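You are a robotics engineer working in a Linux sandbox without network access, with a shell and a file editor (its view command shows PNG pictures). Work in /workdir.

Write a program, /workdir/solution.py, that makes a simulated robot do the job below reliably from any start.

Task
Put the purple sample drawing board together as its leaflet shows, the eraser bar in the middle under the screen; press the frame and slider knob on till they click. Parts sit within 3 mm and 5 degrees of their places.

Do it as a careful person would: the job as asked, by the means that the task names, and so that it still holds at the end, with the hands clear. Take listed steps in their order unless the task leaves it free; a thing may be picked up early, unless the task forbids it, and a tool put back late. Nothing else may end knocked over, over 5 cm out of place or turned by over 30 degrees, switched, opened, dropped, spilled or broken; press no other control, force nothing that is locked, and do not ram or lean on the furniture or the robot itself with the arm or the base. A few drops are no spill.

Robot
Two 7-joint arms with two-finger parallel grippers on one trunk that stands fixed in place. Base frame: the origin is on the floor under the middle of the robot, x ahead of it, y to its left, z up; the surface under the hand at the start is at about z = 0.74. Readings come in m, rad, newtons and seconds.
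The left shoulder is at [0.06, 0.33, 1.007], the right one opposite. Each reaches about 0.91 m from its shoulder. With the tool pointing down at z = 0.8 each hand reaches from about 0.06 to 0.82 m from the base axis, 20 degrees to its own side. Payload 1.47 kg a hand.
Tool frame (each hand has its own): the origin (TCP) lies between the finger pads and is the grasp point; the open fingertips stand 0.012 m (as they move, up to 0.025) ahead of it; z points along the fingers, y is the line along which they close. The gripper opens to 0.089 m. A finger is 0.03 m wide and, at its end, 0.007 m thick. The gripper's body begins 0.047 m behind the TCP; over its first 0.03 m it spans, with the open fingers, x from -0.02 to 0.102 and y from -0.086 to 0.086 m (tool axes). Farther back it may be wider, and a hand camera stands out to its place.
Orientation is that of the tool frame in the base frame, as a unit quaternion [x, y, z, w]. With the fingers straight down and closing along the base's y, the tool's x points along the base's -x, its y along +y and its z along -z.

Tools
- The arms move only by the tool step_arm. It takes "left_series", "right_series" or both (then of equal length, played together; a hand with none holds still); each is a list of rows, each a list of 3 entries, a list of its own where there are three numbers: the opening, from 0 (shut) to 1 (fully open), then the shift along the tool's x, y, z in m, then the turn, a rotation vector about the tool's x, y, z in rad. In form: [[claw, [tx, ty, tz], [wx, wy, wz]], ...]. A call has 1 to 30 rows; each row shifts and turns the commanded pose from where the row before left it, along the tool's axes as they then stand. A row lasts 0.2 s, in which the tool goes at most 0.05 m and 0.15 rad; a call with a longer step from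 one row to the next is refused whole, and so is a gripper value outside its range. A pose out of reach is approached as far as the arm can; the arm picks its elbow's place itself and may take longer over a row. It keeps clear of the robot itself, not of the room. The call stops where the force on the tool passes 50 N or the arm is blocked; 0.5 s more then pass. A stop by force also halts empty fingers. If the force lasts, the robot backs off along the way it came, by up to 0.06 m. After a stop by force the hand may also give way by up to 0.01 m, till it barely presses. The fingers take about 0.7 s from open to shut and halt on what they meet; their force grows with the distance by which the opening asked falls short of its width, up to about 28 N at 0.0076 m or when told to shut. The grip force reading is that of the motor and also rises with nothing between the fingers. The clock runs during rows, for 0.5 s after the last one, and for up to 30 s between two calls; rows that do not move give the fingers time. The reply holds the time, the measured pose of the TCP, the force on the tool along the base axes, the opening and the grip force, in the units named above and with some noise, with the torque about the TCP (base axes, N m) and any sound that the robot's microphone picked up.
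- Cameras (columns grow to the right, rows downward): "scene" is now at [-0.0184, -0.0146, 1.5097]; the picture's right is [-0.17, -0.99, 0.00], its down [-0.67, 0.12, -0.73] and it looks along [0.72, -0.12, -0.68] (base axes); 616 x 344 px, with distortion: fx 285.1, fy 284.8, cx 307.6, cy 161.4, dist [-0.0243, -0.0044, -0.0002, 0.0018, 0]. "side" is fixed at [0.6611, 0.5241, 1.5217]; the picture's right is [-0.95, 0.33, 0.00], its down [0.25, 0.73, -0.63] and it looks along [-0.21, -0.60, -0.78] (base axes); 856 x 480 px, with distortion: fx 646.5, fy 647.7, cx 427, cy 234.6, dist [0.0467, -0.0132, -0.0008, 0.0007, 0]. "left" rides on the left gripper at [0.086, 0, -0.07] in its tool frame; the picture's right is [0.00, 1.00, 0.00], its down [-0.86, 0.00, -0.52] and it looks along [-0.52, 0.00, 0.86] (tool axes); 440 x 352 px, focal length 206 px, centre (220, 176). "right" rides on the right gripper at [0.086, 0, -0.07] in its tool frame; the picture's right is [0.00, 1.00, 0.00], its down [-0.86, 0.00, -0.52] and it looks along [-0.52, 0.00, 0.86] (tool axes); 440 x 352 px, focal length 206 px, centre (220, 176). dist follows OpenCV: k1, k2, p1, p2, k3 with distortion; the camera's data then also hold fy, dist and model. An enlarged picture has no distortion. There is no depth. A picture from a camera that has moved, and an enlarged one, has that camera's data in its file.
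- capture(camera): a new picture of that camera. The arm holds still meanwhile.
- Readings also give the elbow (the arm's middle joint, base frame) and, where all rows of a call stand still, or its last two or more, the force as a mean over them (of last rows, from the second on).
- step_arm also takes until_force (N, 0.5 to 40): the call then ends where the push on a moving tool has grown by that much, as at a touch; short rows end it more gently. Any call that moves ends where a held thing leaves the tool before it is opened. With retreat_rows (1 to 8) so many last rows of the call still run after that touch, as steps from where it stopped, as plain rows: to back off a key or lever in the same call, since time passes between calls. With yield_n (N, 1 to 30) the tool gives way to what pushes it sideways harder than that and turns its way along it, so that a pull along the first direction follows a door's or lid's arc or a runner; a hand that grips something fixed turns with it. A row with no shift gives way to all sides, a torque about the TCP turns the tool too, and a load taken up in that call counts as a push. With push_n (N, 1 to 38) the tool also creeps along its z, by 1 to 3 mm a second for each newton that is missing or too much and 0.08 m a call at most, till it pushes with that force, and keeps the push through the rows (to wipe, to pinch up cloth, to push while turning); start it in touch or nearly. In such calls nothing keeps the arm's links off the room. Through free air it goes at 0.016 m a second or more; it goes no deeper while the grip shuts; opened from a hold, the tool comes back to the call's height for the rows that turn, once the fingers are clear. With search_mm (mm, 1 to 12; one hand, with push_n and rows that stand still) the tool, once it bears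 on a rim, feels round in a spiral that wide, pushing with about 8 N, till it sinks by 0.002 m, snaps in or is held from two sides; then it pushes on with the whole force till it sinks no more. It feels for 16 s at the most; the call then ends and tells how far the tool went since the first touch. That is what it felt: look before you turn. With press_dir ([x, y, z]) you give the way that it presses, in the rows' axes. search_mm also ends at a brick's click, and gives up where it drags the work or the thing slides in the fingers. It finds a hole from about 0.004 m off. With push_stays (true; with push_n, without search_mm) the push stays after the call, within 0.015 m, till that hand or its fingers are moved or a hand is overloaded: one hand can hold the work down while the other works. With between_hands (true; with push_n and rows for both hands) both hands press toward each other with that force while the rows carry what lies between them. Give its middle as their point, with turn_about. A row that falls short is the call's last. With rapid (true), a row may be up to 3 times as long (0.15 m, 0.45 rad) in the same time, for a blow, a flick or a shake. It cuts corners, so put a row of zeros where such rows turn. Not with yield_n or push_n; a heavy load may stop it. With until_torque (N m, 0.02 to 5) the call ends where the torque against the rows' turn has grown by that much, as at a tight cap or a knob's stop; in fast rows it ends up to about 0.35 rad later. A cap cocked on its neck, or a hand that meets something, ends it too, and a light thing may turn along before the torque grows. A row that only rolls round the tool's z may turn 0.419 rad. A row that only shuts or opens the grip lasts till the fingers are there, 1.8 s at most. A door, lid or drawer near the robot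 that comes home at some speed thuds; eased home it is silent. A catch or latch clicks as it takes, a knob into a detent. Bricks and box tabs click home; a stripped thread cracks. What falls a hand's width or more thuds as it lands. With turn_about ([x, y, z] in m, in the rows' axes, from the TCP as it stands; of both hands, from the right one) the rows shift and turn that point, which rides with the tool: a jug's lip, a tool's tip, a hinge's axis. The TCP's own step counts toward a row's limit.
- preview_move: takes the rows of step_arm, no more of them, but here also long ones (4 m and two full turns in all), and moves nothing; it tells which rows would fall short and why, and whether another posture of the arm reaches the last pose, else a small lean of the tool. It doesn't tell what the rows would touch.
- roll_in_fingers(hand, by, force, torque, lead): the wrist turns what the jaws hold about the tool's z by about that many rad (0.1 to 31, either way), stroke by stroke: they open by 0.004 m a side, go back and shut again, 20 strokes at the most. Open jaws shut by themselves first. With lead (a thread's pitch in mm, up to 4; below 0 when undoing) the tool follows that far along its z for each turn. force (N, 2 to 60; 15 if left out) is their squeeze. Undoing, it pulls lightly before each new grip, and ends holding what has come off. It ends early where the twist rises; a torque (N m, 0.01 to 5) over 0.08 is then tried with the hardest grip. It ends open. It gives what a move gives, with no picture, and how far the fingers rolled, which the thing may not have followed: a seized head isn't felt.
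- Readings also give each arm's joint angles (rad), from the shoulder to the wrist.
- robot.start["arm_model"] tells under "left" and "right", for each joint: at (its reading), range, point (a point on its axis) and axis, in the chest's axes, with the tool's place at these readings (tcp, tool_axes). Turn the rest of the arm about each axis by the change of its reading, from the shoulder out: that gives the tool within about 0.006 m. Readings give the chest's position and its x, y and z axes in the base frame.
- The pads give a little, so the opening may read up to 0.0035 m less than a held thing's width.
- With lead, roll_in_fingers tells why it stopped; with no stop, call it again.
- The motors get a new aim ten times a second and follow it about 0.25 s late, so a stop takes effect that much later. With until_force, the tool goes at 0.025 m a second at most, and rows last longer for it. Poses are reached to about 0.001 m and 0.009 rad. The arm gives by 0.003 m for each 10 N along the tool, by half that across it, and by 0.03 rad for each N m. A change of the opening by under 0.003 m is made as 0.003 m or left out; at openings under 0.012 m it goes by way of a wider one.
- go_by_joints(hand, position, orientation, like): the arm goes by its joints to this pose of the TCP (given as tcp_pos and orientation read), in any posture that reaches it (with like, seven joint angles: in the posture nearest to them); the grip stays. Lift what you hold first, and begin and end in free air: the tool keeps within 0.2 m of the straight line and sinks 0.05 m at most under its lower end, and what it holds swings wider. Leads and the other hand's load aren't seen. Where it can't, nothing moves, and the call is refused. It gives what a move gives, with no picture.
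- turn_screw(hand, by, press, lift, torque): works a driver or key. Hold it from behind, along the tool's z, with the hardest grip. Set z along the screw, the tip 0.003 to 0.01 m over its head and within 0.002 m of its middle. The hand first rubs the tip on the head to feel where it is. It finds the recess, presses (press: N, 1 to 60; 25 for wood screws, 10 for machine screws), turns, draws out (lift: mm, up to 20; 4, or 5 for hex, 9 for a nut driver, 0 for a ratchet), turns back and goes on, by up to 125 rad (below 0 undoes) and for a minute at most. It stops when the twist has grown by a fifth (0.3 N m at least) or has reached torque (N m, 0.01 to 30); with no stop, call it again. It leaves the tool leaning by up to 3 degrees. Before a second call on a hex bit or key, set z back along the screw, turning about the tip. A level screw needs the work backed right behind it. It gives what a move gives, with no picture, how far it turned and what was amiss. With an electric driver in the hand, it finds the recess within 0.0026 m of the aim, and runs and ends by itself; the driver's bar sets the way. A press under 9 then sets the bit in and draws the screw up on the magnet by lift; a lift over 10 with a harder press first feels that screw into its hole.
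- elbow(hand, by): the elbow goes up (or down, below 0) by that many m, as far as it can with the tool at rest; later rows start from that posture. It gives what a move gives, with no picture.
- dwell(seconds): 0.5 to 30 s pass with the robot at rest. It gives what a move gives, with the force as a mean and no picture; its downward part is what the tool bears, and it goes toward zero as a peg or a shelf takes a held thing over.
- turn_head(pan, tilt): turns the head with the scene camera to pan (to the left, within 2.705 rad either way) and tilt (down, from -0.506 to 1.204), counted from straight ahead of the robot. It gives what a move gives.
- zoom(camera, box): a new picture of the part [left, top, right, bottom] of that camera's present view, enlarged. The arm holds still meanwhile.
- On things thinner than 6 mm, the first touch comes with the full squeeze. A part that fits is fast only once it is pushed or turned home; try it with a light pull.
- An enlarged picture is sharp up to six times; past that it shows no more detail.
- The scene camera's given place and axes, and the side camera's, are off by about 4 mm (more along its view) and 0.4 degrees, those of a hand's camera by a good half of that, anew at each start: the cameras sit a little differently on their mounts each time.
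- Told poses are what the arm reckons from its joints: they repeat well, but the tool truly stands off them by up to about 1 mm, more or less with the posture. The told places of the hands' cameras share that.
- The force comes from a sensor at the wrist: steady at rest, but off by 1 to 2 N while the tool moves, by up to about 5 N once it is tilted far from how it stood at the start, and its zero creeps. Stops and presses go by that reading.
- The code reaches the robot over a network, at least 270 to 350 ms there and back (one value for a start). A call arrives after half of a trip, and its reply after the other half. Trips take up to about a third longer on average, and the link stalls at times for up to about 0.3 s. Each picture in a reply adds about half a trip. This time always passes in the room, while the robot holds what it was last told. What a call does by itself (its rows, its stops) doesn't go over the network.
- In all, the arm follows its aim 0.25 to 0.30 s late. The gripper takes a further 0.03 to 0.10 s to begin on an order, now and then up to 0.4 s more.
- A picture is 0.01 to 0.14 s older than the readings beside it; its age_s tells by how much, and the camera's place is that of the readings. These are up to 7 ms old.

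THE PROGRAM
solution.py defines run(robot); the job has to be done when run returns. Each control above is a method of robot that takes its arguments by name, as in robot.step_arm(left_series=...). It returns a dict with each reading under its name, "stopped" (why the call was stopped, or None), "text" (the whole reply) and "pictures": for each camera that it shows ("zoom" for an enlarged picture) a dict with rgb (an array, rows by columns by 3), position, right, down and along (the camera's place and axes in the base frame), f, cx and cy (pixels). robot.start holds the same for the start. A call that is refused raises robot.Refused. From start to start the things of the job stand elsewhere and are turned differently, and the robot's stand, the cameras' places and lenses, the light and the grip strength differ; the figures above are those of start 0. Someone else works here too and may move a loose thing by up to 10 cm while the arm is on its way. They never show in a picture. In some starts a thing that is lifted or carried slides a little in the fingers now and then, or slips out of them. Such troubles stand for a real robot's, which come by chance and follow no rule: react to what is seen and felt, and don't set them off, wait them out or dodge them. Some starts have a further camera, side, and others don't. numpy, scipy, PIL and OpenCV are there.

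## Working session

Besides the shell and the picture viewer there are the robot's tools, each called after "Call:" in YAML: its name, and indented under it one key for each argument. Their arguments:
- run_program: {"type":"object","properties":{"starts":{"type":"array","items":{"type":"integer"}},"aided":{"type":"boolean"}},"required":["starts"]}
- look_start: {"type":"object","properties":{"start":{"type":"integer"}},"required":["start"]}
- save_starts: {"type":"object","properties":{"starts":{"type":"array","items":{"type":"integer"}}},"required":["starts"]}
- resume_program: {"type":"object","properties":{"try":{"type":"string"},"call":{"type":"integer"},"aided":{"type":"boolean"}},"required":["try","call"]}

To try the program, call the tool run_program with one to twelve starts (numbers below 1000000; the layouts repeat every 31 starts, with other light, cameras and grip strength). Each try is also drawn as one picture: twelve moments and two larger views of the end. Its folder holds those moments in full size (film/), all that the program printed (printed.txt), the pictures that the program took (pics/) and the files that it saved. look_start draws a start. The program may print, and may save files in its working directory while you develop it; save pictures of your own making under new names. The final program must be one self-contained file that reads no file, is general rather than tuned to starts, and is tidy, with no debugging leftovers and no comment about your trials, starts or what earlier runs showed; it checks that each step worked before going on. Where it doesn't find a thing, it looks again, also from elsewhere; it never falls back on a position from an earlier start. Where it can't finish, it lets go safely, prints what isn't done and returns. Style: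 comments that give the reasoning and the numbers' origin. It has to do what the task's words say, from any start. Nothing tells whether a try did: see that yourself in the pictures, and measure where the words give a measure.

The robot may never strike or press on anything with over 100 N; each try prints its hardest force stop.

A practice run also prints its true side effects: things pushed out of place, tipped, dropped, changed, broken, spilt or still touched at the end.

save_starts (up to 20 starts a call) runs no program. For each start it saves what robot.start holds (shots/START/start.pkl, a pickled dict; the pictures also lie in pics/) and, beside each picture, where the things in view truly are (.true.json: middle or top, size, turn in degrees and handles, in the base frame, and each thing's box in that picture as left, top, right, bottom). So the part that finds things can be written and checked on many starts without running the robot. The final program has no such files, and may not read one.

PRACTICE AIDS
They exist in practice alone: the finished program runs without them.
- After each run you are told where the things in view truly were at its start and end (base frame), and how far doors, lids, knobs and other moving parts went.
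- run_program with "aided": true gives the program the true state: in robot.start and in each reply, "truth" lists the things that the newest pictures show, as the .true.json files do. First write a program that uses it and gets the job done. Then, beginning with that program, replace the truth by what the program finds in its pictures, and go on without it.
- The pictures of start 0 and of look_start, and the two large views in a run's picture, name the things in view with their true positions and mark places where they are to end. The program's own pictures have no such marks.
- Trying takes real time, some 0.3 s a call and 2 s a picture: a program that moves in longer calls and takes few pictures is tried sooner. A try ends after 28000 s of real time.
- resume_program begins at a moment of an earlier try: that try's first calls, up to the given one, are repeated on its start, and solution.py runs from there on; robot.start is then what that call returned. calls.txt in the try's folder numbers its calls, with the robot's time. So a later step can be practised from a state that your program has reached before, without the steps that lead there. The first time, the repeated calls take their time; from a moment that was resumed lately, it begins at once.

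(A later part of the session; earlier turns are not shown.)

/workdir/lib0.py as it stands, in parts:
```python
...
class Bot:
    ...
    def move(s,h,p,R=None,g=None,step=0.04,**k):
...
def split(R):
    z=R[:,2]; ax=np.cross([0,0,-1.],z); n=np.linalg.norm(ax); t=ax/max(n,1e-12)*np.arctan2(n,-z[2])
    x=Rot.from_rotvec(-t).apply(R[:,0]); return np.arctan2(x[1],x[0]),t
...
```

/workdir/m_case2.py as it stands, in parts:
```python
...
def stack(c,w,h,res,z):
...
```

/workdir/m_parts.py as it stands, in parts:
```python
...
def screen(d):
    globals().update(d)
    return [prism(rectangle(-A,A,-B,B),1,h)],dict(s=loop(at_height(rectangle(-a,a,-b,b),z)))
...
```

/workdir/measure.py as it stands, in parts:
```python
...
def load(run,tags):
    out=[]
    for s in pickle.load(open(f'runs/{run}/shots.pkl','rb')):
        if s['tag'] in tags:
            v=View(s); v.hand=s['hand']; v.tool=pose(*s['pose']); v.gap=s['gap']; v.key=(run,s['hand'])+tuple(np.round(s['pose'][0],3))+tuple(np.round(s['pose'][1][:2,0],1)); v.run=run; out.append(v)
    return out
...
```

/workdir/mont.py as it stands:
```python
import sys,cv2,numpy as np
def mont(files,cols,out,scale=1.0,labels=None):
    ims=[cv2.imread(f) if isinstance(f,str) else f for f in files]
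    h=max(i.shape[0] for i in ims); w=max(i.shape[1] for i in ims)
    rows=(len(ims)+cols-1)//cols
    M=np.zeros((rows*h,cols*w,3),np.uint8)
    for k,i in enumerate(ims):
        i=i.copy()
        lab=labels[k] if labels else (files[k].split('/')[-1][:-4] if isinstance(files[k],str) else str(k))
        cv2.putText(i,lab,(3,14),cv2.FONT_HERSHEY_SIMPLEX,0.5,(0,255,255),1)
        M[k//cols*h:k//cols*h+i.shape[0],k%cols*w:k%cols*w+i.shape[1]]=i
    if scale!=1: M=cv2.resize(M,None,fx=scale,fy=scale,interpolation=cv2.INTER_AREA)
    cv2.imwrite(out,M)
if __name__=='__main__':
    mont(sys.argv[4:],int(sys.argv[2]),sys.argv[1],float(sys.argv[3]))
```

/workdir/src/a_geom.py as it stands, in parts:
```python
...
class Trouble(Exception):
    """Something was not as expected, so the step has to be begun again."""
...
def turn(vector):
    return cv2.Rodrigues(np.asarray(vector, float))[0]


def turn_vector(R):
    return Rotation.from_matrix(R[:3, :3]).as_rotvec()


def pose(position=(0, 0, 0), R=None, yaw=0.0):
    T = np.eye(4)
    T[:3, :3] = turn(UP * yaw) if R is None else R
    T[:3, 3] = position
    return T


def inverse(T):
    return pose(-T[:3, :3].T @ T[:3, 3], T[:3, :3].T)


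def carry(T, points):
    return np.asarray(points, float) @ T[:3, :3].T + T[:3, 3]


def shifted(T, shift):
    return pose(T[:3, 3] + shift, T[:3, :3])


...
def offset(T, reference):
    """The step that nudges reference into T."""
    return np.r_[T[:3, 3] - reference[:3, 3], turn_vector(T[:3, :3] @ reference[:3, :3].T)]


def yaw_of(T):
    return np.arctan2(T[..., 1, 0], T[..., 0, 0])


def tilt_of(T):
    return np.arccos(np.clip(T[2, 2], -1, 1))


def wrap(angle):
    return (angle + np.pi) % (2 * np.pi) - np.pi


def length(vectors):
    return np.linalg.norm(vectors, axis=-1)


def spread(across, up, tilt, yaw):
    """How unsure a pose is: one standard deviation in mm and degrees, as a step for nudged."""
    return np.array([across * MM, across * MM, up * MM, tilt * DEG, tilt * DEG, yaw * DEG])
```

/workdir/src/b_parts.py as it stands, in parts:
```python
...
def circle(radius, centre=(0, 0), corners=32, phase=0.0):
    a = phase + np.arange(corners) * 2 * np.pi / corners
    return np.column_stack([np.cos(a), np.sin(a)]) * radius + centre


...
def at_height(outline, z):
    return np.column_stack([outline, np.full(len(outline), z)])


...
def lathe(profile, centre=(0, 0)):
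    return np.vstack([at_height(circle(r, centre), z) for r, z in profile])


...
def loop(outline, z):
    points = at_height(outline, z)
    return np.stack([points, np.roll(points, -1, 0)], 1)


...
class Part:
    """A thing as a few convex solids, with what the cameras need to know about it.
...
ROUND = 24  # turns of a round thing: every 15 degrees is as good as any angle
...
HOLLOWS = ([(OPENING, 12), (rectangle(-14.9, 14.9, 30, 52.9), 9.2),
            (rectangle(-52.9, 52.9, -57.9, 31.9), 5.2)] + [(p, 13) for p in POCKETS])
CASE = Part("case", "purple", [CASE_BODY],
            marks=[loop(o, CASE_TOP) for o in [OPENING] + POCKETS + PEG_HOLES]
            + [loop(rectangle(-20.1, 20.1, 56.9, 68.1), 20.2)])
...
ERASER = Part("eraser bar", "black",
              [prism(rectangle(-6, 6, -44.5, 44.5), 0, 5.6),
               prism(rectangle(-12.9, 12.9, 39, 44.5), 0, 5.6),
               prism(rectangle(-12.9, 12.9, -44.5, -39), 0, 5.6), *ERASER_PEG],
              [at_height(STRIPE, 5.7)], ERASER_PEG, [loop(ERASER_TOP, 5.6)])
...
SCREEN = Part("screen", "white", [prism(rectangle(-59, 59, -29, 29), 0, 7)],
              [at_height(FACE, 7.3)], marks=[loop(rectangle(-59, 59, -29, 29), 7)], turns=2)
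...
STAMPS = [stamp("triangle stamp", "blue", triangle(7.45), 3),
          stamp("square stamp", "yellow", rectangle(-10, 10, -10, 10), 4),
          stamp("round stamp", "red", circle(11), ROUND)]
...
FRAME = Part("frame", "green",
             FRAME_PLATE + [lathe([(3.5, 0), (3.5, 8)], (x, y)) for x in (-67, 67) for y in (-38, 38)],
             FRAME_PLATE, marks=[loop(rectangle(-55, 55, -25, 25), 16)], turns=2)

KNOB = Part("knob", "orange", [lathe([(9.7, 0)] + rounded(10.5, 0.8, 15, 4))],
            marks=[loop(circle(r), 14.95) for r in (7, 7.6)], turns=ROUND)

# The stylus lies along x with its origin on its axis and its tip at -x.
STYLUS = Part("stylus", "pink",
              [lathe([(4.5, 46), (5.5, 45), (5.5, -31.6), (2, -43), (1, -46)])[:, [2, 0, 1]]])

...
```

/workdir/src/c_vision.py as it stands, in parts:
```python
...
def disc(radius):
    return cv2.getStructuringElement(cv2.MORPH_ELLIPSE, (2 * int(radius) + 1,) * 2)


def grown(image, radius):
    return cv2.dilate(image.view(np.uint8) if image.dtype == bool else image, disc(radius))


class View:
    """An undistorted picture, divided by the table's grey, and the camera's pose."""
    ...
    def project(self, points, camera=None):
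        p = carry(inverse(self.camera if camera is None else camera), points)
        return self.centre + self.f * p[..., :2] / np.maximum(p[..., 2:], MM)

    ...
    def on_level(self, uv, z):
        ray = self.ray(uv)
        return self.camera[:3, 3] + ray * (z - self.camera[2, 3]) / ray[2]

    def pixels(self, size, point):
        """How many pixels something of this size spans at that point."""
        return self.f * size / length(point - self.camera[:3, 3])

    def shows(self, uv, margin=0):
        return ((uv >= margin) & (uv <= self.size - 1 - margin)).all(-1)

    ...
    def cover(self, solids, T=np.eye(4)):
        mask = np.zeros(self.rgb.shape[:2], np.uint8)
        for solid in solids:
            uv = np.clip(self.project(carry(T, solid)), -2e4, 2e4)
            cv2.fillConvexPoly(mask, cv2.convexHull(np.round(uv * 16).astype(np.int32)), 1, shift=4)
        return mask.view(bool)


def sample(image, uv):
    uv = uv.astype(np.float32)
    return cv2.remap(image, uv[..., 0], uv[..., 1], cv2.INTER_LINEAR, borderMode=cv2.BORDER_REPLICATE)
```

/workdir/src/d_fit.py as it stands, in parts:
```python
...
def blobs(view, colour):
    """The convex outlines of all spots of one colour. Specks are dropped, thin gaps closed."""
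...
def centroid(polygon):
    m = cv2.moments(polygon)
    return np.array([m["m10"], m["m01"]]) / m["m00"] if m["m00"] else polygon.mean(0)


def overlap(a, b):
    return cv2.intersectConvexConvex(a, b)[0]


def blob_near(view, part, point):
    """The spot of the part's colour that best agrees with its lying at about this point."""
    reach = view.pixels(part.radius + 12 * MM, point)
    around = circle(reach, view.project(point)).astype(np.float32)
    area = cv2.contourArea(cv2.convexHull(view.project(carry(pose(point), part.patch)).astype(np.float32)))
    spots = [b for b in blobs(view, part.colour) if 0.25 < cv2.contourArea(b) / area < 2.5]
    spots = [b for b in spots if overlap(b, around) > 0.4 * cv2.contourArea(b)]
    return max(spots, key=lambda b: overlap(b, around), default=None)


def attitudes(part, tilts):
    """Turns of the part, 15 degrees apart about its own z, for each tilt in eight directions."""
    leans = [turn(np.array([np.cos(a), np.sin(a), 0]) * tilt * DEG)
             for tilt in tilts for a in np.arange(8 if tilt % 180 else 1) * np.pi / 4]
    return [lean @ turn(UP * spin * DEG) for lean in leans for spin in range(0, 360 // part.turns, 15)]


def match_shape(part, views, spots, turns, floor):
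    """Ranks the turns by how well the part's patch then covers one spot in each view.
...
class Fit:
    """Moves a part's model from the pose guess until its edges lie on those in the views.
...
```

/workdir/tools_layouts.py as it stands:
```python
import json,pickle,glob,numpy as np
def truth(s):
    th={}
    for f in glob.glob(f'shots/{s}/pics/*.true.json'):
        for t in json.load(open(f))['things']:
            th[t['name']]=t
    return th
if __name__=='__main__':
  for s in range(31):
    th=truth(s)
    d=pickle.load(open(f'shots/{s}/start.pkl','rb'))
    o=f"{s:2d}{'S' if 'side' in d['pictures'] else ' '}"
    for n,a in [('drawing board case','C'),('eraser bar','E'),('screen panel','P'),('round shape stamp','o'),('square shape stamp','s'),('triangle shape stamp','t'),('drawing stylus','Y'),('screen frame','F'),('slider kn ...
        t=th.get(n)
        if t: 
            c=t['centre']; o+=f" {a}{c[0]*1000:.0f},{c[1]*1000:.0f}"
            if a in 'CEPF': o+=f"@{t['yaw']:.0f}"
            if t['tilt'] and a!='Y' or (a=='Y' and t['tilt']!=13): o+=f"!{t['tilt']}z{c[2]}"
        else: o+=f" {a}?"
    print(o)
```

View /workdir/tmp/m.png

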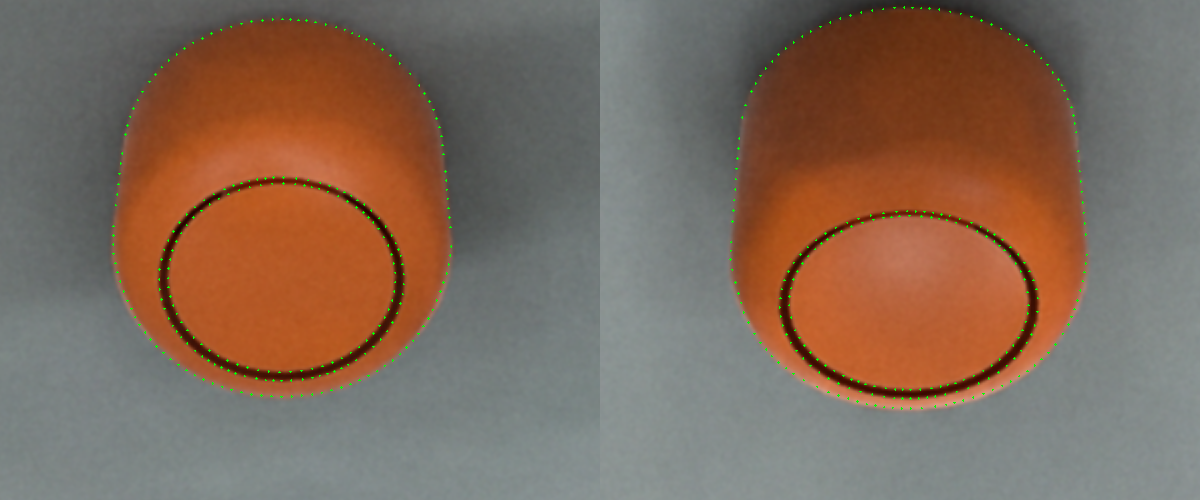

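```bash
cd /workdir && python3 - <<'E'
s=open('src/b_parts.py').read()
a=s.index('KNOB = '); b=s.index('# The stylus lies')
s=s[:a]+'''KNOB = Part("knob", "orange",
            [lathe([(9.8, 0), (10.55, 0.8), (10.55, 10.8), (10.27, 12.45), (9.42, 13.9), (8.68, 14.6),
                    (7.5, 14.8)])],
            marks=[loop(circle(7.48), 14.8), loop(circle(6.95), 14.6)], turns=ROUND)

'''+s[b:]
open('src/b_parts.py','w').write(s)
E
cat > src/e_arm.py <<'E'


# ---------------------------------------------------------------------------------------------
# The arms
# ---------------------------------------------------------------------------------------------

FULLY_OPEN = 88.8 * MM
PAD = 15.5  # half a finger's width, in mm
EYE = np.array([0.086, 0, -0.07])  # the hand camera's place in the tool frame
GAZE = np.array([-0.515, 0, 0.857])  # and where it looks
LONGEST_REACH = 0.638  # from shoulder to wrist, found with preview_move
TOUCH = 4  # N: twice the error of the force reading on the move


def tip_reach(gap):
    """How far the fingertips stand ahead of the TCP. They swing on links of 55 mm."""
    return -0.03 + np.sqrt(0.055 ** 2 - (gap / 2 - 0.009) ** 2)


def gripper(gap, opening=None):
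    """The hand as boxes (low corner, high corner), with the room it needs between gap and opening."""
    tip, inner, outer = tip_reach(gap) / MM, gap / 2 / MM, (opening or gap) / 2 / MM
    finger = [((-PAD, inner, tip - 40), (PAD, outer + 7, tip)),
              ((-8, outer + 7, tip - 45), (8, outer + 13, tip - 9)),
              ((-14, inner, tip - 60), (14, outer + 24, tip - 40)),
              ((-14, 0, tip - 100), (14, outer + 42, tip - 54))]
    mirrored = [((low[0], -high[1], low[2]), (high[0], -low[1], high[2])) for low, high in finger]
    body, camera = ((-24, -50, -100), (24, 50, -47)), ((24, -16, -100), (108, 16, -66))
    wrist = ((-56, -48, -200), (48, 48, -80))
    return np.array(finger + mirrored + [body, camera, wrist]) * MM


def skin(boxes):
    """Points on the boxes' faces: 5 mm apart near the fingertips and ever wider behind them."""
    points = []
    for low, high in boxes:
        pitch = 5 * MM + 0.12 * (boxes[0, 1, 2] - high[2])
        grid = np.stack(np.meshgrid(*[np.linspace(a, b, 2 + int((b - a) / pitch)) for a, b in zip(low, high)]), -1)
        points.append(grid[((grid == low) | (grid == high)).any(-1)])
    return np.vstack(points)


def pointing_down(yaw, pitch=0.0):
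    """The tool with its camera toward yaw, pitched so that the fingers point that way too."""
    return turn(UP * yaw) @ np.diag([1.0, -1, -1]) @ turn([0, pitch, 0])


def lean_and_yaw(R):
    """Splits the tool's turn into a lean (a level rotation vector) and the yaw of pointing_down."""
    axis = np.cross(-UP, R[:3, 2])
    lean = axis / max(length(axis), 1e-12) * np.arctan2(length(axis), -R[2, 2])
    return lean, yaw_of(turn(-lean) @ R[:3, :3])


class Link:
    """Calls the robot and keeps its newest readings."""

    def __init__(self, robot):
        self.robot, self.readings = robot, dict(robot.start)

    def __call__(self, control, **arguments):
        try:
            reply = getattr(self.robot, control)(**arguments)
        except self.robot.Refused as refusal:
            raise Trouble(f"{control} was refused: {refusal}") from None
        self.readings.update(reply)
        return reply


def table_grey(picture):
    """The colour that this camera gives the table: the median of the pale spots on it."""
    view = View.of(picture)
    grid = np.stack(np.meshgrid(np.arange(0.3, 0.8, 0.005), np.arange(-0.5, 0.5, 0.005), TABLE), -1)
    uv = view.project(grid.reshape(-1, 3))
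    column, row = uv[view.shows(uv)].astype(int).T
    pale = (view.hsv[row, column, 1] < 0.3) & (view.hsv[row, column, 2] > 60)
    return np.median(view.rgb[row[pale], column[pale]], axis=0)


class Arm:
    def __init__(self, link, side):
        self.link, self.side = link, side
        self.sign = 1 if side == "left" else -1
        self.shoulder = np.array([0.06, 0.33 * self.sign, 1.007])
        self.aim = self.tool  # rows count from the commanded pose, so it is kept track of
        self.opening = FULLY_OPEN
        self.grey = table_grey(link.readings["pictures"][side])
        self.mount = None  # the correction of the camera's seat, once it has been measured
        self.parked = False

    def reading(self, name):
        return self.link.readings[f"{self.side}_{name}"]

    @property
    def tool(self):
        return pose(self.reading("tcp_pos"), Rotation.from_quat(self.reading("orientation")).as_matrix())

    @property
    def gap(self):
        return float(np.clip(self.reading("finger_gap"), 0, FULLY_OPEN))

    # -- what it can reach

    def heading(self, point):
        return np.arctan2(point[..., 1] - self.shoulder[1], point[..., 0] - self.shoulder[0])

    def twist(self, yaw, point):
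        """About the last joint's angle from the middle of its range: the camera then faces outward."""
        return wrap(yaw - self.heading(point) + 0.2 * self.sign)

    def strain(self, tools):
        """A cost for each tool pose: 0 if it is easy, infinite if it is out of reach."""
        z = tools[..., :3, 2]
        back = self.shoulder - (tools[..., :3, 3] - 0.247 * z)  # the flange is 247 mm behind the TCP
        inward = back - z * (back * z).sum(-1, keepdims=True)
        span = length(back - 0.076 * inward / length(inward)[..., None])  # and the wrist 76 mm beside it
        spare = np.minimum(LONGEST_REACH - span, span - 0.19)
        twist = np.abs(self.twist(yaw_of(tools[..., :3, [1, 0]]) + np.pi / 2, tools[..., :3, 3]))
        cost = (np.maximum(0.04 - spare, 0) / 0.025) ** 2 + (np.maximum(twist - 60 * DEG, 0) / (70 * DEG)) ** 2
        return np.where((spare > 0.007) & (twist < 152 * DEG) & (z[..., 2] < -0.4), cost, np.inf)

    def viewpoint(self, point, swing, distance):
        """The tool pose whose camera looks at the point, swung round it, leaning out only as needed."""
        heading = self.heading(point)
        level_axis = np.array([np.sin(heading), -np.cos(heading), 0])
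        turns = [turn(level_axis * lean * DEG) @ pointing_down(heading + swing) for lean in range(10, 51, 10)]
        tools = np.array([pose(point - R @ (EYE + GAZE * distance), R) for R in turns])
        cost = self.strain(tools) + 0.3 * np.arange(len(tools))
        if not np.isfinite(cost.min()):
            raise Trouble(f"the {self.side} hand can't look there")
        return tools[np.argmin(cost)]

    # -- moving

    def route(self, start, goal, stride=0.04):
        """Poses along the straight line, one a row, that keep the last joint within its range."""
        (lean0, yaw0), (lean1, yaw1) = lean_and_yaw(start), lean_and_yaw(goal)
        p0, p1 = start[:3, 3], goal[:3, 3]
        swing = self.twist(yaw1, p1) - self.twist(yaw0, p0) + self.heading(p1) - self.heading(p0)
        if abs(wrap(yaw1 - yaw0)) < 20 * DEG:
            swing = wrap(yaw1 - yaw0)
        elif abs(self.twist(yaw0, p0)) > 2.3:  # near the end of the range only the joint tells which end
            joint = self.sign * self.reading("joint angles")[6]
            swing -= 2 * np.pi * np.round((joint - self.twist(yaw0, p0)) / (2 * np.pi))
        rows = int(np.ceil(max(length(p1 - p0) / stride, (abs(swing) + length(lean1 - lean0)) / 0.14, 1e-9)))
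        shares = np.arange(1, rows + 1) / rows
        if rows > 3:  # half steps at both ends, for a gentle start and stop
            shares = np.r_[np.arange(rows) + 0.5, rows] / rows
        return [pose(p0 + s * (p1 - p0), turn(lean0 + s * (lean1 - lean0)) @ pointing_down(yaw0 + s * swing))
                for s in shares]

    def rows(self, poses):
        steps = [inverse(a) @ b for a, b in zip([self.aim] + poses, poses)]
        return [[self.opening / FULLY_OPEN, s[:3, 3].tolist(), turn_vector(s).tolist()] for s in steps]

    def play(self, poses, **options):
        """Runs through the poses. Returns the last reply, which tells if a force ended the move."""
        self.parked = False
        for first in range(0, len(poses), 30):
            batch = poses[first:first + 30]
            reply = self.link("step_arm", **{f"{self.side}_series": self.rows(batch)}, **options)
            self.aim = self.tool if reply["stopped"] or "push_n" in options else batch[-1]
            if reply["stopped"]:
                break
        if reply["stopped"] and ("left the tool" in reply["stopped"] or not options):
            raise Trouble(reply["stopped"])
        return reply

    def go(self, goal, within=1.5 * MM):
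        """Goes straight to the goal, then takes up what the readings say is still missing."""
        for _ in range(4):
            self.play(self.route(self.aim, goal))
            error = offset(goal, self.tool)
            miss = max(length(error[:3]), 0.06 * length(error[3:]))  # a turn counts as at a part's end
            if miss < within:
                return
            self.aim = self.tool
        self.aim = goal if miss < 3 * MM else self.tool
        if miss >= 3 * MM:
            raise Trouble(f"the {self.side} arm fell short by {miss / MM:.0f} mm")

    def rise(self, distance):
        self.play(self.route(self.aim, shifted(self.aim, UP * distance), stride=0.015))

    def lower(self, distance, force=TOUCH, gently=6 * MM):
        """Goes down until it meets the force, the last stretch at 7 mm/s. Returns whether it did."""
        before = self.reading("contact_force")[2]
        fast = max(distance - gently, 0)
        depths = np.r_[np.linspace(0, fast, 1 + int(np.ceil(fast / (5 * MM))))[1:],
                       np.linspace(fast, distance, 2 + int((distance - fast) / (1.4 * MM)))[1:]]
        reply = self.play([shifted(self.aim, -UP * d) for d in depths], until_force=force)
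        return bool(reply["stopped"]) or self.reading("contact_force")[2] - before > 0.75 * force

    def open_to(self, opening):
        self.opening = float(np.clip(opening, 0, FULLY_OPEN))
        self.play([self.aim])

    # -- seeing

    def look(self, point, size):
        """An enlarged picture that spans at least size round the point."""
        tool = self.tool
        axes = np.column_stack([(0, 1, 0), np.cross(GAZE, (0, 1, 0)), GAZE])
        x, y, z = (carry(inverse(tool), point) - EYE) @ axes
        frame = np.array([220, 176])  # half the picture, whose focal length is 206 px
        half = frame * np.clip(206 * size / 2 / z / frame[1], 1 / 6, 1)
        middle = np.clip(frame + 206 * np.array([x, y]) / z, half, 2 * frame - half)
        reply = self.link("zoom", camera=self.side, box=np.r_[middle - half, middle + half].tolist())
        view = View.of(reply["pictures"]["zoom"], self.grey, np.eye(4) if self.mount is None else self.mount)
        view.in_front = [(self.tool, np.block([[np.eye(3), -high[:, None]], [-np.eye(3), low[:, None]]]))
                         for low, high in gripper(self.gap)[:8]]
        return view
E
cat > src/f_table.py <<'E'


# ---------------------------------------------------------------------------------------------
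# The table: where the parts are, and how high things stand
# ---------------------------------------------------------------------------------------------

class Relief:
    """The height above the table of whatever stands there, in cells of 1 mm."""

    CORNER = np.array([0.1, -0.8])
    SHAPE = (1600, 1100)  # rows along y, columns along x

    def __init__(self, heights=None):
        self.heights = np.zeros(self.SHAPE, np.float32) if heights is None else heights

    def fill(self, points, height):
        cells = np.round((points[:, :2] - self.CORNER) / MM * 16).astype(np.int32)
        cv2.fillPoly(self.heights, [cells], float(height), shift=4)

    def add(self, points):
        self.fill(points[ConvexHull(points[:, :2]).vertices], points[:, 2].max() - TABLE)

    def widened(self, margin):
        return Relief(grown(self.heights, margin / MM))

    def clearance(self, points):
        """How far each point is above what stands under it."""
        column, row = np.moveaxis(((points[..., :2] - self.CORNER) / MM + 0.5).astype(int), -1, 0)
        under = self.heights[np.clip(row, 0, self.SHAPE[0] - 1), np.clip(column, 0, self.SHAPE[1] - 1)]
        return points[..., 2] - TABLE - under

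    def headroom(self, poses, points):
        """The least clearance of a body, given by its points, at each of the poses."""
        return np.concatenate([
            self.clearance(points @ some[:, :3, :3].transpose(0, 2, 1) + some[:, None, :3, 3]).min(1)
            for some in np.array_split(np.asarray(poses).reshape(-1, 4, 4), 1 + len(poses) // 500)])

    def hides(self, points, eye):
        rays = (eye - points) / length(eye - points)[:, None]
        steps = np.arange(1, 50, 1.5)[:, None, None] * MM
        return (self.clearance(points + steps * rays) < -0.5 * MM).any(0)


REST_HEIGHT = 20 * MM  # the wooden rest with its stops
STRANGER_HEIGHT = 55 * MM  # anything else; the sign letters beside the job are 50 mm tall
LEAFLET_SLOPE = 1.5  # the leaflets lean back by about 35 degrees


def stitched(pictures, grey):
    """One view from enlarged pictures that were taken from the same place."""
    tiles = [View.of(picture, grey) for picture in pictures]
    f = tiles[0].f
    low = np.min([-t.centre * f / t.f for t in tiles], 0)
    high = np.max([(t.size - 1 - t.centre) * f / t.f for t in tiles], 0)
    rgb = np.ones((*(high - low).astype(int)[::-1], 3), np.float32)
    for t in tiles:
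        to_whole = np.column_stack([np.eye(2) * f / t.f, -t.centre * f / t.f - low])
        cv2.warpAffine(t.rgb, to_whole, rgb.shape[1::-1], rgb, borderMode=cv2.BORDER_TRANSPARENT)
    return View(rgb, tiles[0].camera, f, -low)


def leaflets(view):
    """The mask of the leaflets: white, and far larger than the screen. They show parts, too."""
    white = cv2.morphologyEx(view.mask("white").view(np.uint8), cv2.MORPH_CLOSE, disc(2))
    mask = np.zeros_like(white)
    for contour in cv2.findContours(white, cv2.RETR_EXTERNAL, cv2.CHAIN_APPROX_SIMPLE)[0]:
        hull = cv2.convexHull(contour)
        point = view.on_level(hull[:, 0].mean(0), TABLE)
        if cv2.contourArea(hull) > view.pixels(0.11, point) ** 2:
            cv2.fillConvexPoly(mask, hull, 1)
    return mask.view(bool)


UPRIGHT, FALLEN = (0, 14), (35, 65, 90, 112, 180)  # tilts that are tried, in degrees


def sightings(part, view, ignored):
    """(likeness, pose) for every spot in the view that could be the part, the best first."""
    found = []
    for spot in blobs(view, part.colour):
        column, row = np.clip(spot[np.argmax(spot[:, 1])].astype(int), 0, view.size - 1)
        point = view.on_level(centroid(spot), TABLE)
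        if ignored[row, column] or not (0.2 < point[0] < 0.95 and plausible(view, part, spot, point)):
            continue
        likeness, T = match_shape(part, [view], [spot], attitudes(part, UPRIGHT), TABLE)[0]
        if likeness < 0.75 and part is not CASE:
            # With so many more turns to choose from, any spot looks a little more like the part.
            fallen, lying = match_shape(part, [view], [spot], attitudes(part, FALLEN), TABLE)[0]
            likeness, T = max((likeness, T), (fallen - 0.12, lying), key=lambda r: r[0])
        if likeness > 0.5:
            found.append((likeness, T))
    return sorted(found, key=lambda r: -r[0])


class Table:
    def __init__(self):
        self.poses = {}  # where each thing was last seen
        self.seated = []
        self.rest = Relief()
        self.strangers = Relief()

    def place_case(self, T):
        """What sits in the case goes with it."""
        for part in self.seated:
            self.poses[part] = T @ inverse(self.poses[CASE]) @ self.poses[part]
        self.poses[CASE] = T

    def middle(self, part):
        return carry(self.poses[part], part.middle)

    def parts_relief(self, without=None):
        relief = Relief()
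        if without is not CASE:
            relief.add(carry(self.poses[CASE], CASE.corners))
            for outline, floor in HOLLOWS:
                relief.fill(carry(self.poses[CASE], at_height(outline, 0) * MM), floor * MM)
        solids = [carry(T, solid) for part, T in self.poses.items() if part not in (CASE, without)
                  for solid in part.solids]
        on_top = Relief()
        for solid in sorted(solids, key=lambda s: s[:, 2].max()):
            on_top.add(solid)
        return Relief(np.maximum(relief.heights, on_top.heights))

    def relief(self, without=None, rest=REST_HEIGHT):
        return Relief(np.maximum.reduce([self.parts_relief(without).heights, self.strangers.heights,
                                         np.minimum(self.rest.heights, np.float32(rest))]))

    def map_strangers(self, view, leaflet):
        """Gives a height to all that is neither table nor part.

        The view is laid flat on the table. That stretches each thing away from the camera, which
        errs on the safe side.
        """
        _, saturation, value = cv2.split(view.hsv)
        known = np.any([view.cover(part.solids, T) for part, T in self.poses.items()], axis=0)
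        wood = grown(view.mask("wood"), 1) > 0
        other = (saturation > 0.25) | (value > 1.3) | (value < 0.4)
        other &= (grown(known, 7) == 0) & (grown(wood | leaflet, 3) == 0)
        x, y = np.meshgrid(*[np.arange(n) * MM + c for n, c in zip(Relief.SHAPE[::-1], Relief.CORNER)])
        uv = view.project(np.dstack([x, y, np.full_like(x, TABLE)]))
        wood, other, leaflet = [
            cv2.morphologyEx(sample(mask.view(np.uint8), uv) * (view.shows(uv) & (x > 0.25)), cv2.MORPH_OPEN, disc(2))
            for mask in (wood & ~leaflet, other, leaflet)]
        self.rest = Relief()
        for contour in cv2.findContours(wood, cv2.RETR_EXTERNAL, cv2.CHAIN_APPROX_SIMPLE)[0]:
            if max(cv2.minAreaRect(contour)[1]) > 280:  # longer than the rest's 230 mm
                cv2.drawContours(other, [contour], 0, 1, cv2.FILLED)
            elif cv2.contourArea(contour) > 600:
                cv2.drawContours(self.rest.heights, [contour], 0, REST_HEIGHT, cv2.FILLED)
        behind_foot = np.cumsum(np.maximum.accumulate(leaflet, axis=1), axis=1) * MM
        self.strangers = Relief(np.maximum(other * STRANGER_HEIGHT,
                                           np.minimum(LEAFLET_SLOPE * behind_foot, 0.3)).astype(np.float32))
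E
python3 - <<'E'
s=open('/workdir/src/d_fit.py').read()
a=s.index('def blob_near'); b=s.index('def attitudes')
s=s[:a]+'''def plausible(view, part, spot, point):
    """Whether the spot is about as large as the part would look at that point."""
    shape = view.project(carry(pose(point), part.patch)).astype(np.float32)
    return 0.35 < cv2.contourArea(spot) / cv2.contourArea(cv2.convexHull(shape)) < 2


def blob_near(view, part, point):
    """The spot of the part's colour that best agrees with its lying at about this point."""
    around = circle(view.pixels(part.radius + 12 * MM, point), view.project(point)).astype(np.float32)
    spots = [spot for spot in blobs(view, part.colour)
             if plausible(view, part, spot, point) and overlap(spot, around) > 0.4 * cv2.contourArea(spot)]
    return max(spots, key=lambda spot: overlap(spot, around), default=None)


'''+s[b:]
open('/workdir/src/d_fit.py','w').write(s)
E
cat > t_survey.py <<'E'
import pickle,time,sys
for f in ('a_geom','b_parts','c_vision','d_fit','e_arm','f_table'): exec(open(f'src/{f}.py').read())
from mont import mont
from tools_layouts import truth
np.set_printoptions(suppress=True,precision=2,linewidth=150)
names={'drawing board case':CASE,'eraser bar':ERASER,'screen panel':SCREEN,'triangle shape stamp':STAMPS[0],'square shape stamp':STAMPS[1],'round shape stamp':STAMPS[2],'screen frame':FRAME,'slider knob':KNOB,'drawing stylus':STYLUS}
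if __name__=='__main__':
  ims=[]
  for s in (12,26):
    d=pickle.load(open(f'runs/012_start{s}/survey.pkl','rb')); th=truth(s); t=time.time()
    g=np.median([table_grey(p) for p in d['tiles']],0); v=stitched(d['tiles'],g); L=leaflets(v); tb=Table()
    for n,p in names.items():
        R=sightings(p,v,L)
        if not R: print(n,'none'); continue
        tb.poses[p]=R[0][1]
        print(n,np.array([r[0] for r in R]),(tb.middle(p)-th[n]['centre'])*1e3,round(yaw_of(R[0][1])/DEG),th[n]['yaw'],round(tilt_of(R[0][1])/DEG))
    print(time.time()-t); tb.map_strangers(v,L); print(time.time()-t); h=tb.relief().heights
    ims.append(cv2.applyColorMap(np.clip(h.T[::-1,::-1][150:1000]/0.07*255,0,255).astype(np.uint8),cv2.COLORMAP_TURBO))
  mont(ims,1,'tmp/m.png',0.6)
E
python3 t_survey.py; python3 -c "
import numpy as np
for g in (0,.012,.058,.0888): print(0.012+np.sqrt(.055**2-(.035465-(.0888-g)/2)**2)-.042039, -0.03 + np.sqrt(0.055 ** 2 - (g / 2 - 0.009) ** 2))"
```

```text
drawing board case [0.93] [ 2.36 -4.82  0.  ] 45 39.0 0
eraser bar [0.8  0.79 0.74 0.74 0.73 0.53] [ 24.07  16.6  -16.  ] 165 -5.0 0
screen panel [0.89] [ 6.74 -5.84 -1.55] 91 -95.0 14
triangle shape stamp [0.92 0.56] [-2.57  1.47  0.  ] 0 -122.0 0
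square shape stamp [0.93 0.65] [ 2.85 -3.87  0.  ] 30 113.0 0
round shape stamp [0.95] [ 1.92 -5.16  0.  ] 0 -170.0 0
screen frame [0.9] [ 0.95 -4.17  0.  ] 15 9.0 0
slider knob [0.92] [-0.98 -4.66  2.55] 0 136.0 14
drawing stylus [0.85] [10.38 -3.98 -7.88] -89 -95.0 14
2.1863367557525635
2.8836236000061035
drawing board case [0.95] [-7.42 -1.46 -0.  ] 90 85.0 0
eraser bar [0.8  0.75 0.68 0.5 ] [ 8.45 15.67 -9.27] 166 -9.0 14
screen panel [0.89] [-6.34 -2.87 -1.55] 91 -96.0 14
triangle shape stamp [0.91 0.57] [-13.47   2.75   3.09] 75 -161.0 14
square shape stamp [0.94 0.66] [-9.72  1.92  0.  ] 60 60.0 0
round shape stamp [0.96] [-9.07 -3.09  0.  ] 0 0.0 0
screen frame [0.91] [-10.5    2.87  -0.  ] 75 -99.0 0
slider knob [0.93] [-12.    -0.76   2.55] 0 -116.0 14
drawing stylus [0.89] [-0.1  -0.7  -7.88] -89 -96.0 14
1.7963974475860596
2.6735177040100098
0.024230381560876472 0.024258639865002145
0.024882633032895153 0.024918120870983926
0.021170332889620815 0.02123475382979799
0.011999479694203972 0.012093229859444145
```

View /workdir/tmp/m.png

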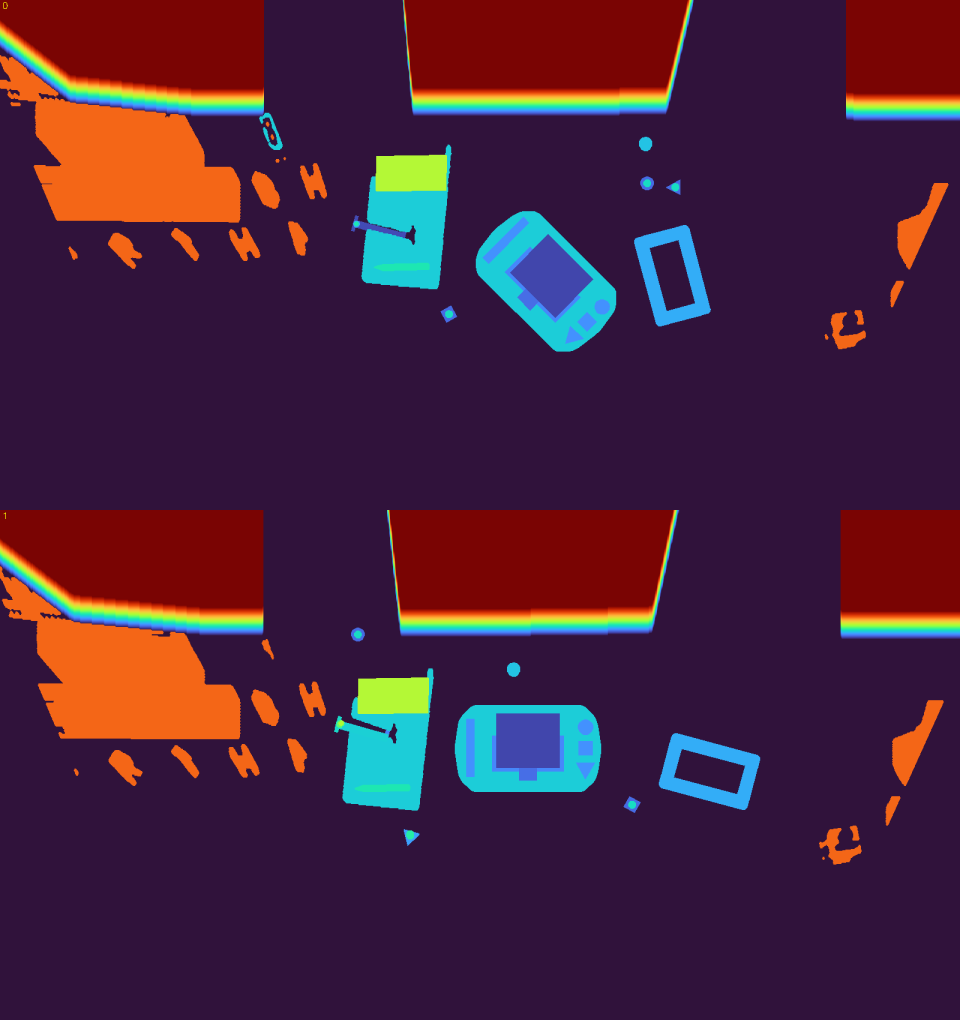

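```bash
cd /workdir && python3 - <<'E'
s=open('src/f_table.py').read()
a=s.index('def leaflets'); b=s.index('class Table')
s=s[:a]+'''def expanse(view, colour, least, longest=np.inf):
    """The mask of the large things of a colour: over least squared, and no longer than longest."""
    spots = cv2.morphologyEx(view.mask(colour).view(np.uint8), cv2.MORPH_CLOSE, disc(2))
    mask = np.zeros_like(spots)
    for contour in cv2.findContours(spots, cv2.RETR_EXTERNAL, cv2.CHAIN_APPROX_SIMPLE)[0]:
        hull = cv2.convexHull(contour)
        if cv2.contourArea(hull) > 100:
            flat = np.float32([view.on_level(uv, TABLE)[:2] for uv in hull[:, 0]])
            if cv2.contourArea(flat) > least ** 2 and max(cv2.minAreaRect(flat)[1]) < longest:
                cv2.fillConvexPoly(mask, hull, 1)
    return mask.view(bool)


class Overview:
    """A wide view of the table, with the leaflets (which show parts, too) and the rest in it."""

    def __init__(self, view):
        self.view = view
        self.leaflets = expanse(view, "white", 0.11)  # the screen is 83 mm squared
        self.rest = expanse(view, "wood", 0.1, 0.29) & ~self.leaflets  # 124 by 230 mm

    def sightings(self, part, relief):
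        """(likeness, pose) for every spot that could be the part, the best first."""
        view, found = self.view, []
        for spot in blobs(view, part.colour):
            column, row = np.clip(spot[np.argmax(spot[:, 1])].astype(int), 0, view.size - 1)
            point = view.on_level(centroid(spot), TABLE)
            if self.leaflets[row, column] or not 0.2 < point[0] < 0.95 or not plausible(view, part, spot, point):
                continue
            floor = TABLE + max(RAIL_HEIGHT * self.rest[row, column], -relief.clearance(point))
            best = 0, None
            # With more turns to choose from any spot looks more like the part: hence the handicaps.
            for tilts, handicap in [((0,), 0), (LEANING, 0.04), (FALLEN, 0.1)][:1 if part is CASE else 3]:
                for shape, T in match_shape(part, [view], [spot], attitudes(part, tilts), floor)[:2]:
                    if shape > 0.55 and best[0] < 0.85 - handicap:
                        fit = Fit(part, T, [view], spread(3, 1, 1 + handicap * 100, 8), 6 * MM)
                        best = max(best, ((shape + fit.score) / 2 - handicap, fit.T), key=lambda b: b[0])
            if best[0] > 0.5:
                found.append(best)
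        return sorted(found, key=lambda f: -f[0])


'''+s[b:]
a=s.index('    def map_strangers')
s=s[:a]+'''    def map_the_rest(self, overview):
        """Gives a height to all that is neither table nor part.

        The view is laid flat on the table. That stretches each thing away from the camera, which
        errs on the safe side.
        """
        view = overview.view
        _, saturation, value = cv2.split(view.hsv)
        parts = np.any([view.cover(part.solids, T) for part, T in self.poses.items()], axis=0)
        explained = grown(parts, 7) | grown(overview.rest | overview.leaflets, 3)
        strange = ((saturation > 0.25) | (value > 1.3) | (value < 0.4)) & (explained == 0)
        x, y = np.meshgrid(*[np.arange(n) * MM + c for n, c in zip(Relief.SHAPE[::-1], Relief.CORNER)])
        uv = view.project(np.dstack([x, y, np.full_like(x, TABLE)]))
        on_table = view.shows(uv) & (x > 0.25)  # the table's front edge is at about x = 0.22
        rest, strange, leaflets = [cv2.morphologyEx(sample(mask.view(np.uint8), uv) * on_table, cv2.MORPH_OPEN, disc(2))
                                   for mask in (overview.rest, strange, overview.leaflets)]
        behind_foot = np.cumsum(np.maximum.accumulate(leaflets, axis=1), axis=1) * MM
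        self.rest = Relief(np.float32(rest * REST_HEIGHT))
        self.strangers = Relief(np.float32(np.maximum(grown(strange, 3) * STRANGER_HEIGHT,
                                                      np.minimum(LEAFLET_SLOPE * behind_foot, 0.3))))
'''
s=s.replace("REST_HEIGHT = 20 * MM  # the wooden rest with its stops","RAIL_HEIGHT, REST_HEIGHT = 16 * MM, 20 * MM  # the wooden rest's rails, and the stops on them")
s=s.replace("        if without is not CASE:\n","        if without is not CASE and CASE in self.poses:\n")
open('src/f_table.py','w').write(s)
s=open('src/d_fit.py').read()
s=s.replace('def attitudes','LEANING, FALLEN = (14,), (35, 65, 90, 112, 180)  # tilts that are tried, in degrees\n\n\ndef attitudes')
open('src/d_fit.py','w').write(s)
s=open('t_survey.py').read()
s=s.replace("L=leaflets(v)","O=Overview(v); rel=Relief()").replace("R=sightings(p,v,L)","R=O.sightings(p,rel)").replace("tb.map_strangers(v,L)","tb.map_the_rest(O)")
open('t_survey.py','w').write(s)
E
python3 t_survey.py
```

```text
drawing board case [0.95] [ 2.07 -4.47  0.01] 38 39.0 0
eraser bar [0.73 0.69 0.6  0.59 0.51] [ 4.51 -3.73 -0.1 ] -15 -5.0 0
screen panel [0.81] [ 4.49 -5.6  -0.55] 85 -95.0 0
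triangle shape stamp [0.94 0.5 ] [-3.04  1.68 -0.08] -2 -122.0 0
square shape stamp [0.91] [ 2.27 -3.84 -0.04] 25 113.0 0
round shape stamp [0.94] [ 1.18 -4.88 -0.11] 0 -170.0 0
screen frame [0.91] [ 1.31 -4.25 -0.03] 9 9.0 0
slider knob [0.92] [ 1.52 -5.77  0.41] 0 136.0 0
drawing stylus [0.84] [-1.95 -6.3   7.  ] -104 -95.0 12
5.150890827178955
6.158004522323608
drawing board case [0.91] [-7.91 -1.2  -0.53] 85 85.0 0
eraser bar [0.77 0.56 0.53] [-5.94  0.69 -1.  ] -19 -9.0 0
screen panel [0.79] [-7.86 -3.04 -0.6 ] 84 -96.0 0
triangle shape stamp [0.92] [-12.17   2.67  -0.01] 78 -161.0 0
square shape stamp [0.97] [-10.04   1.9   -0.03] 60 60.0 0
round shape stamp [0.98] [-9.63 -3.25 -0.09] 0 0.0 0
screen frame [0.91] [-10.17   2.85  -0.15] 81 -99.0 1
slider knob [0.92] [-9.45 -0.76  0.41] 0 -116.0 0
drawing stylus [0.76] [-10.69  -2.3    5.13] -100 -96.0 35
6.389598608016968
7.235626459121704
```

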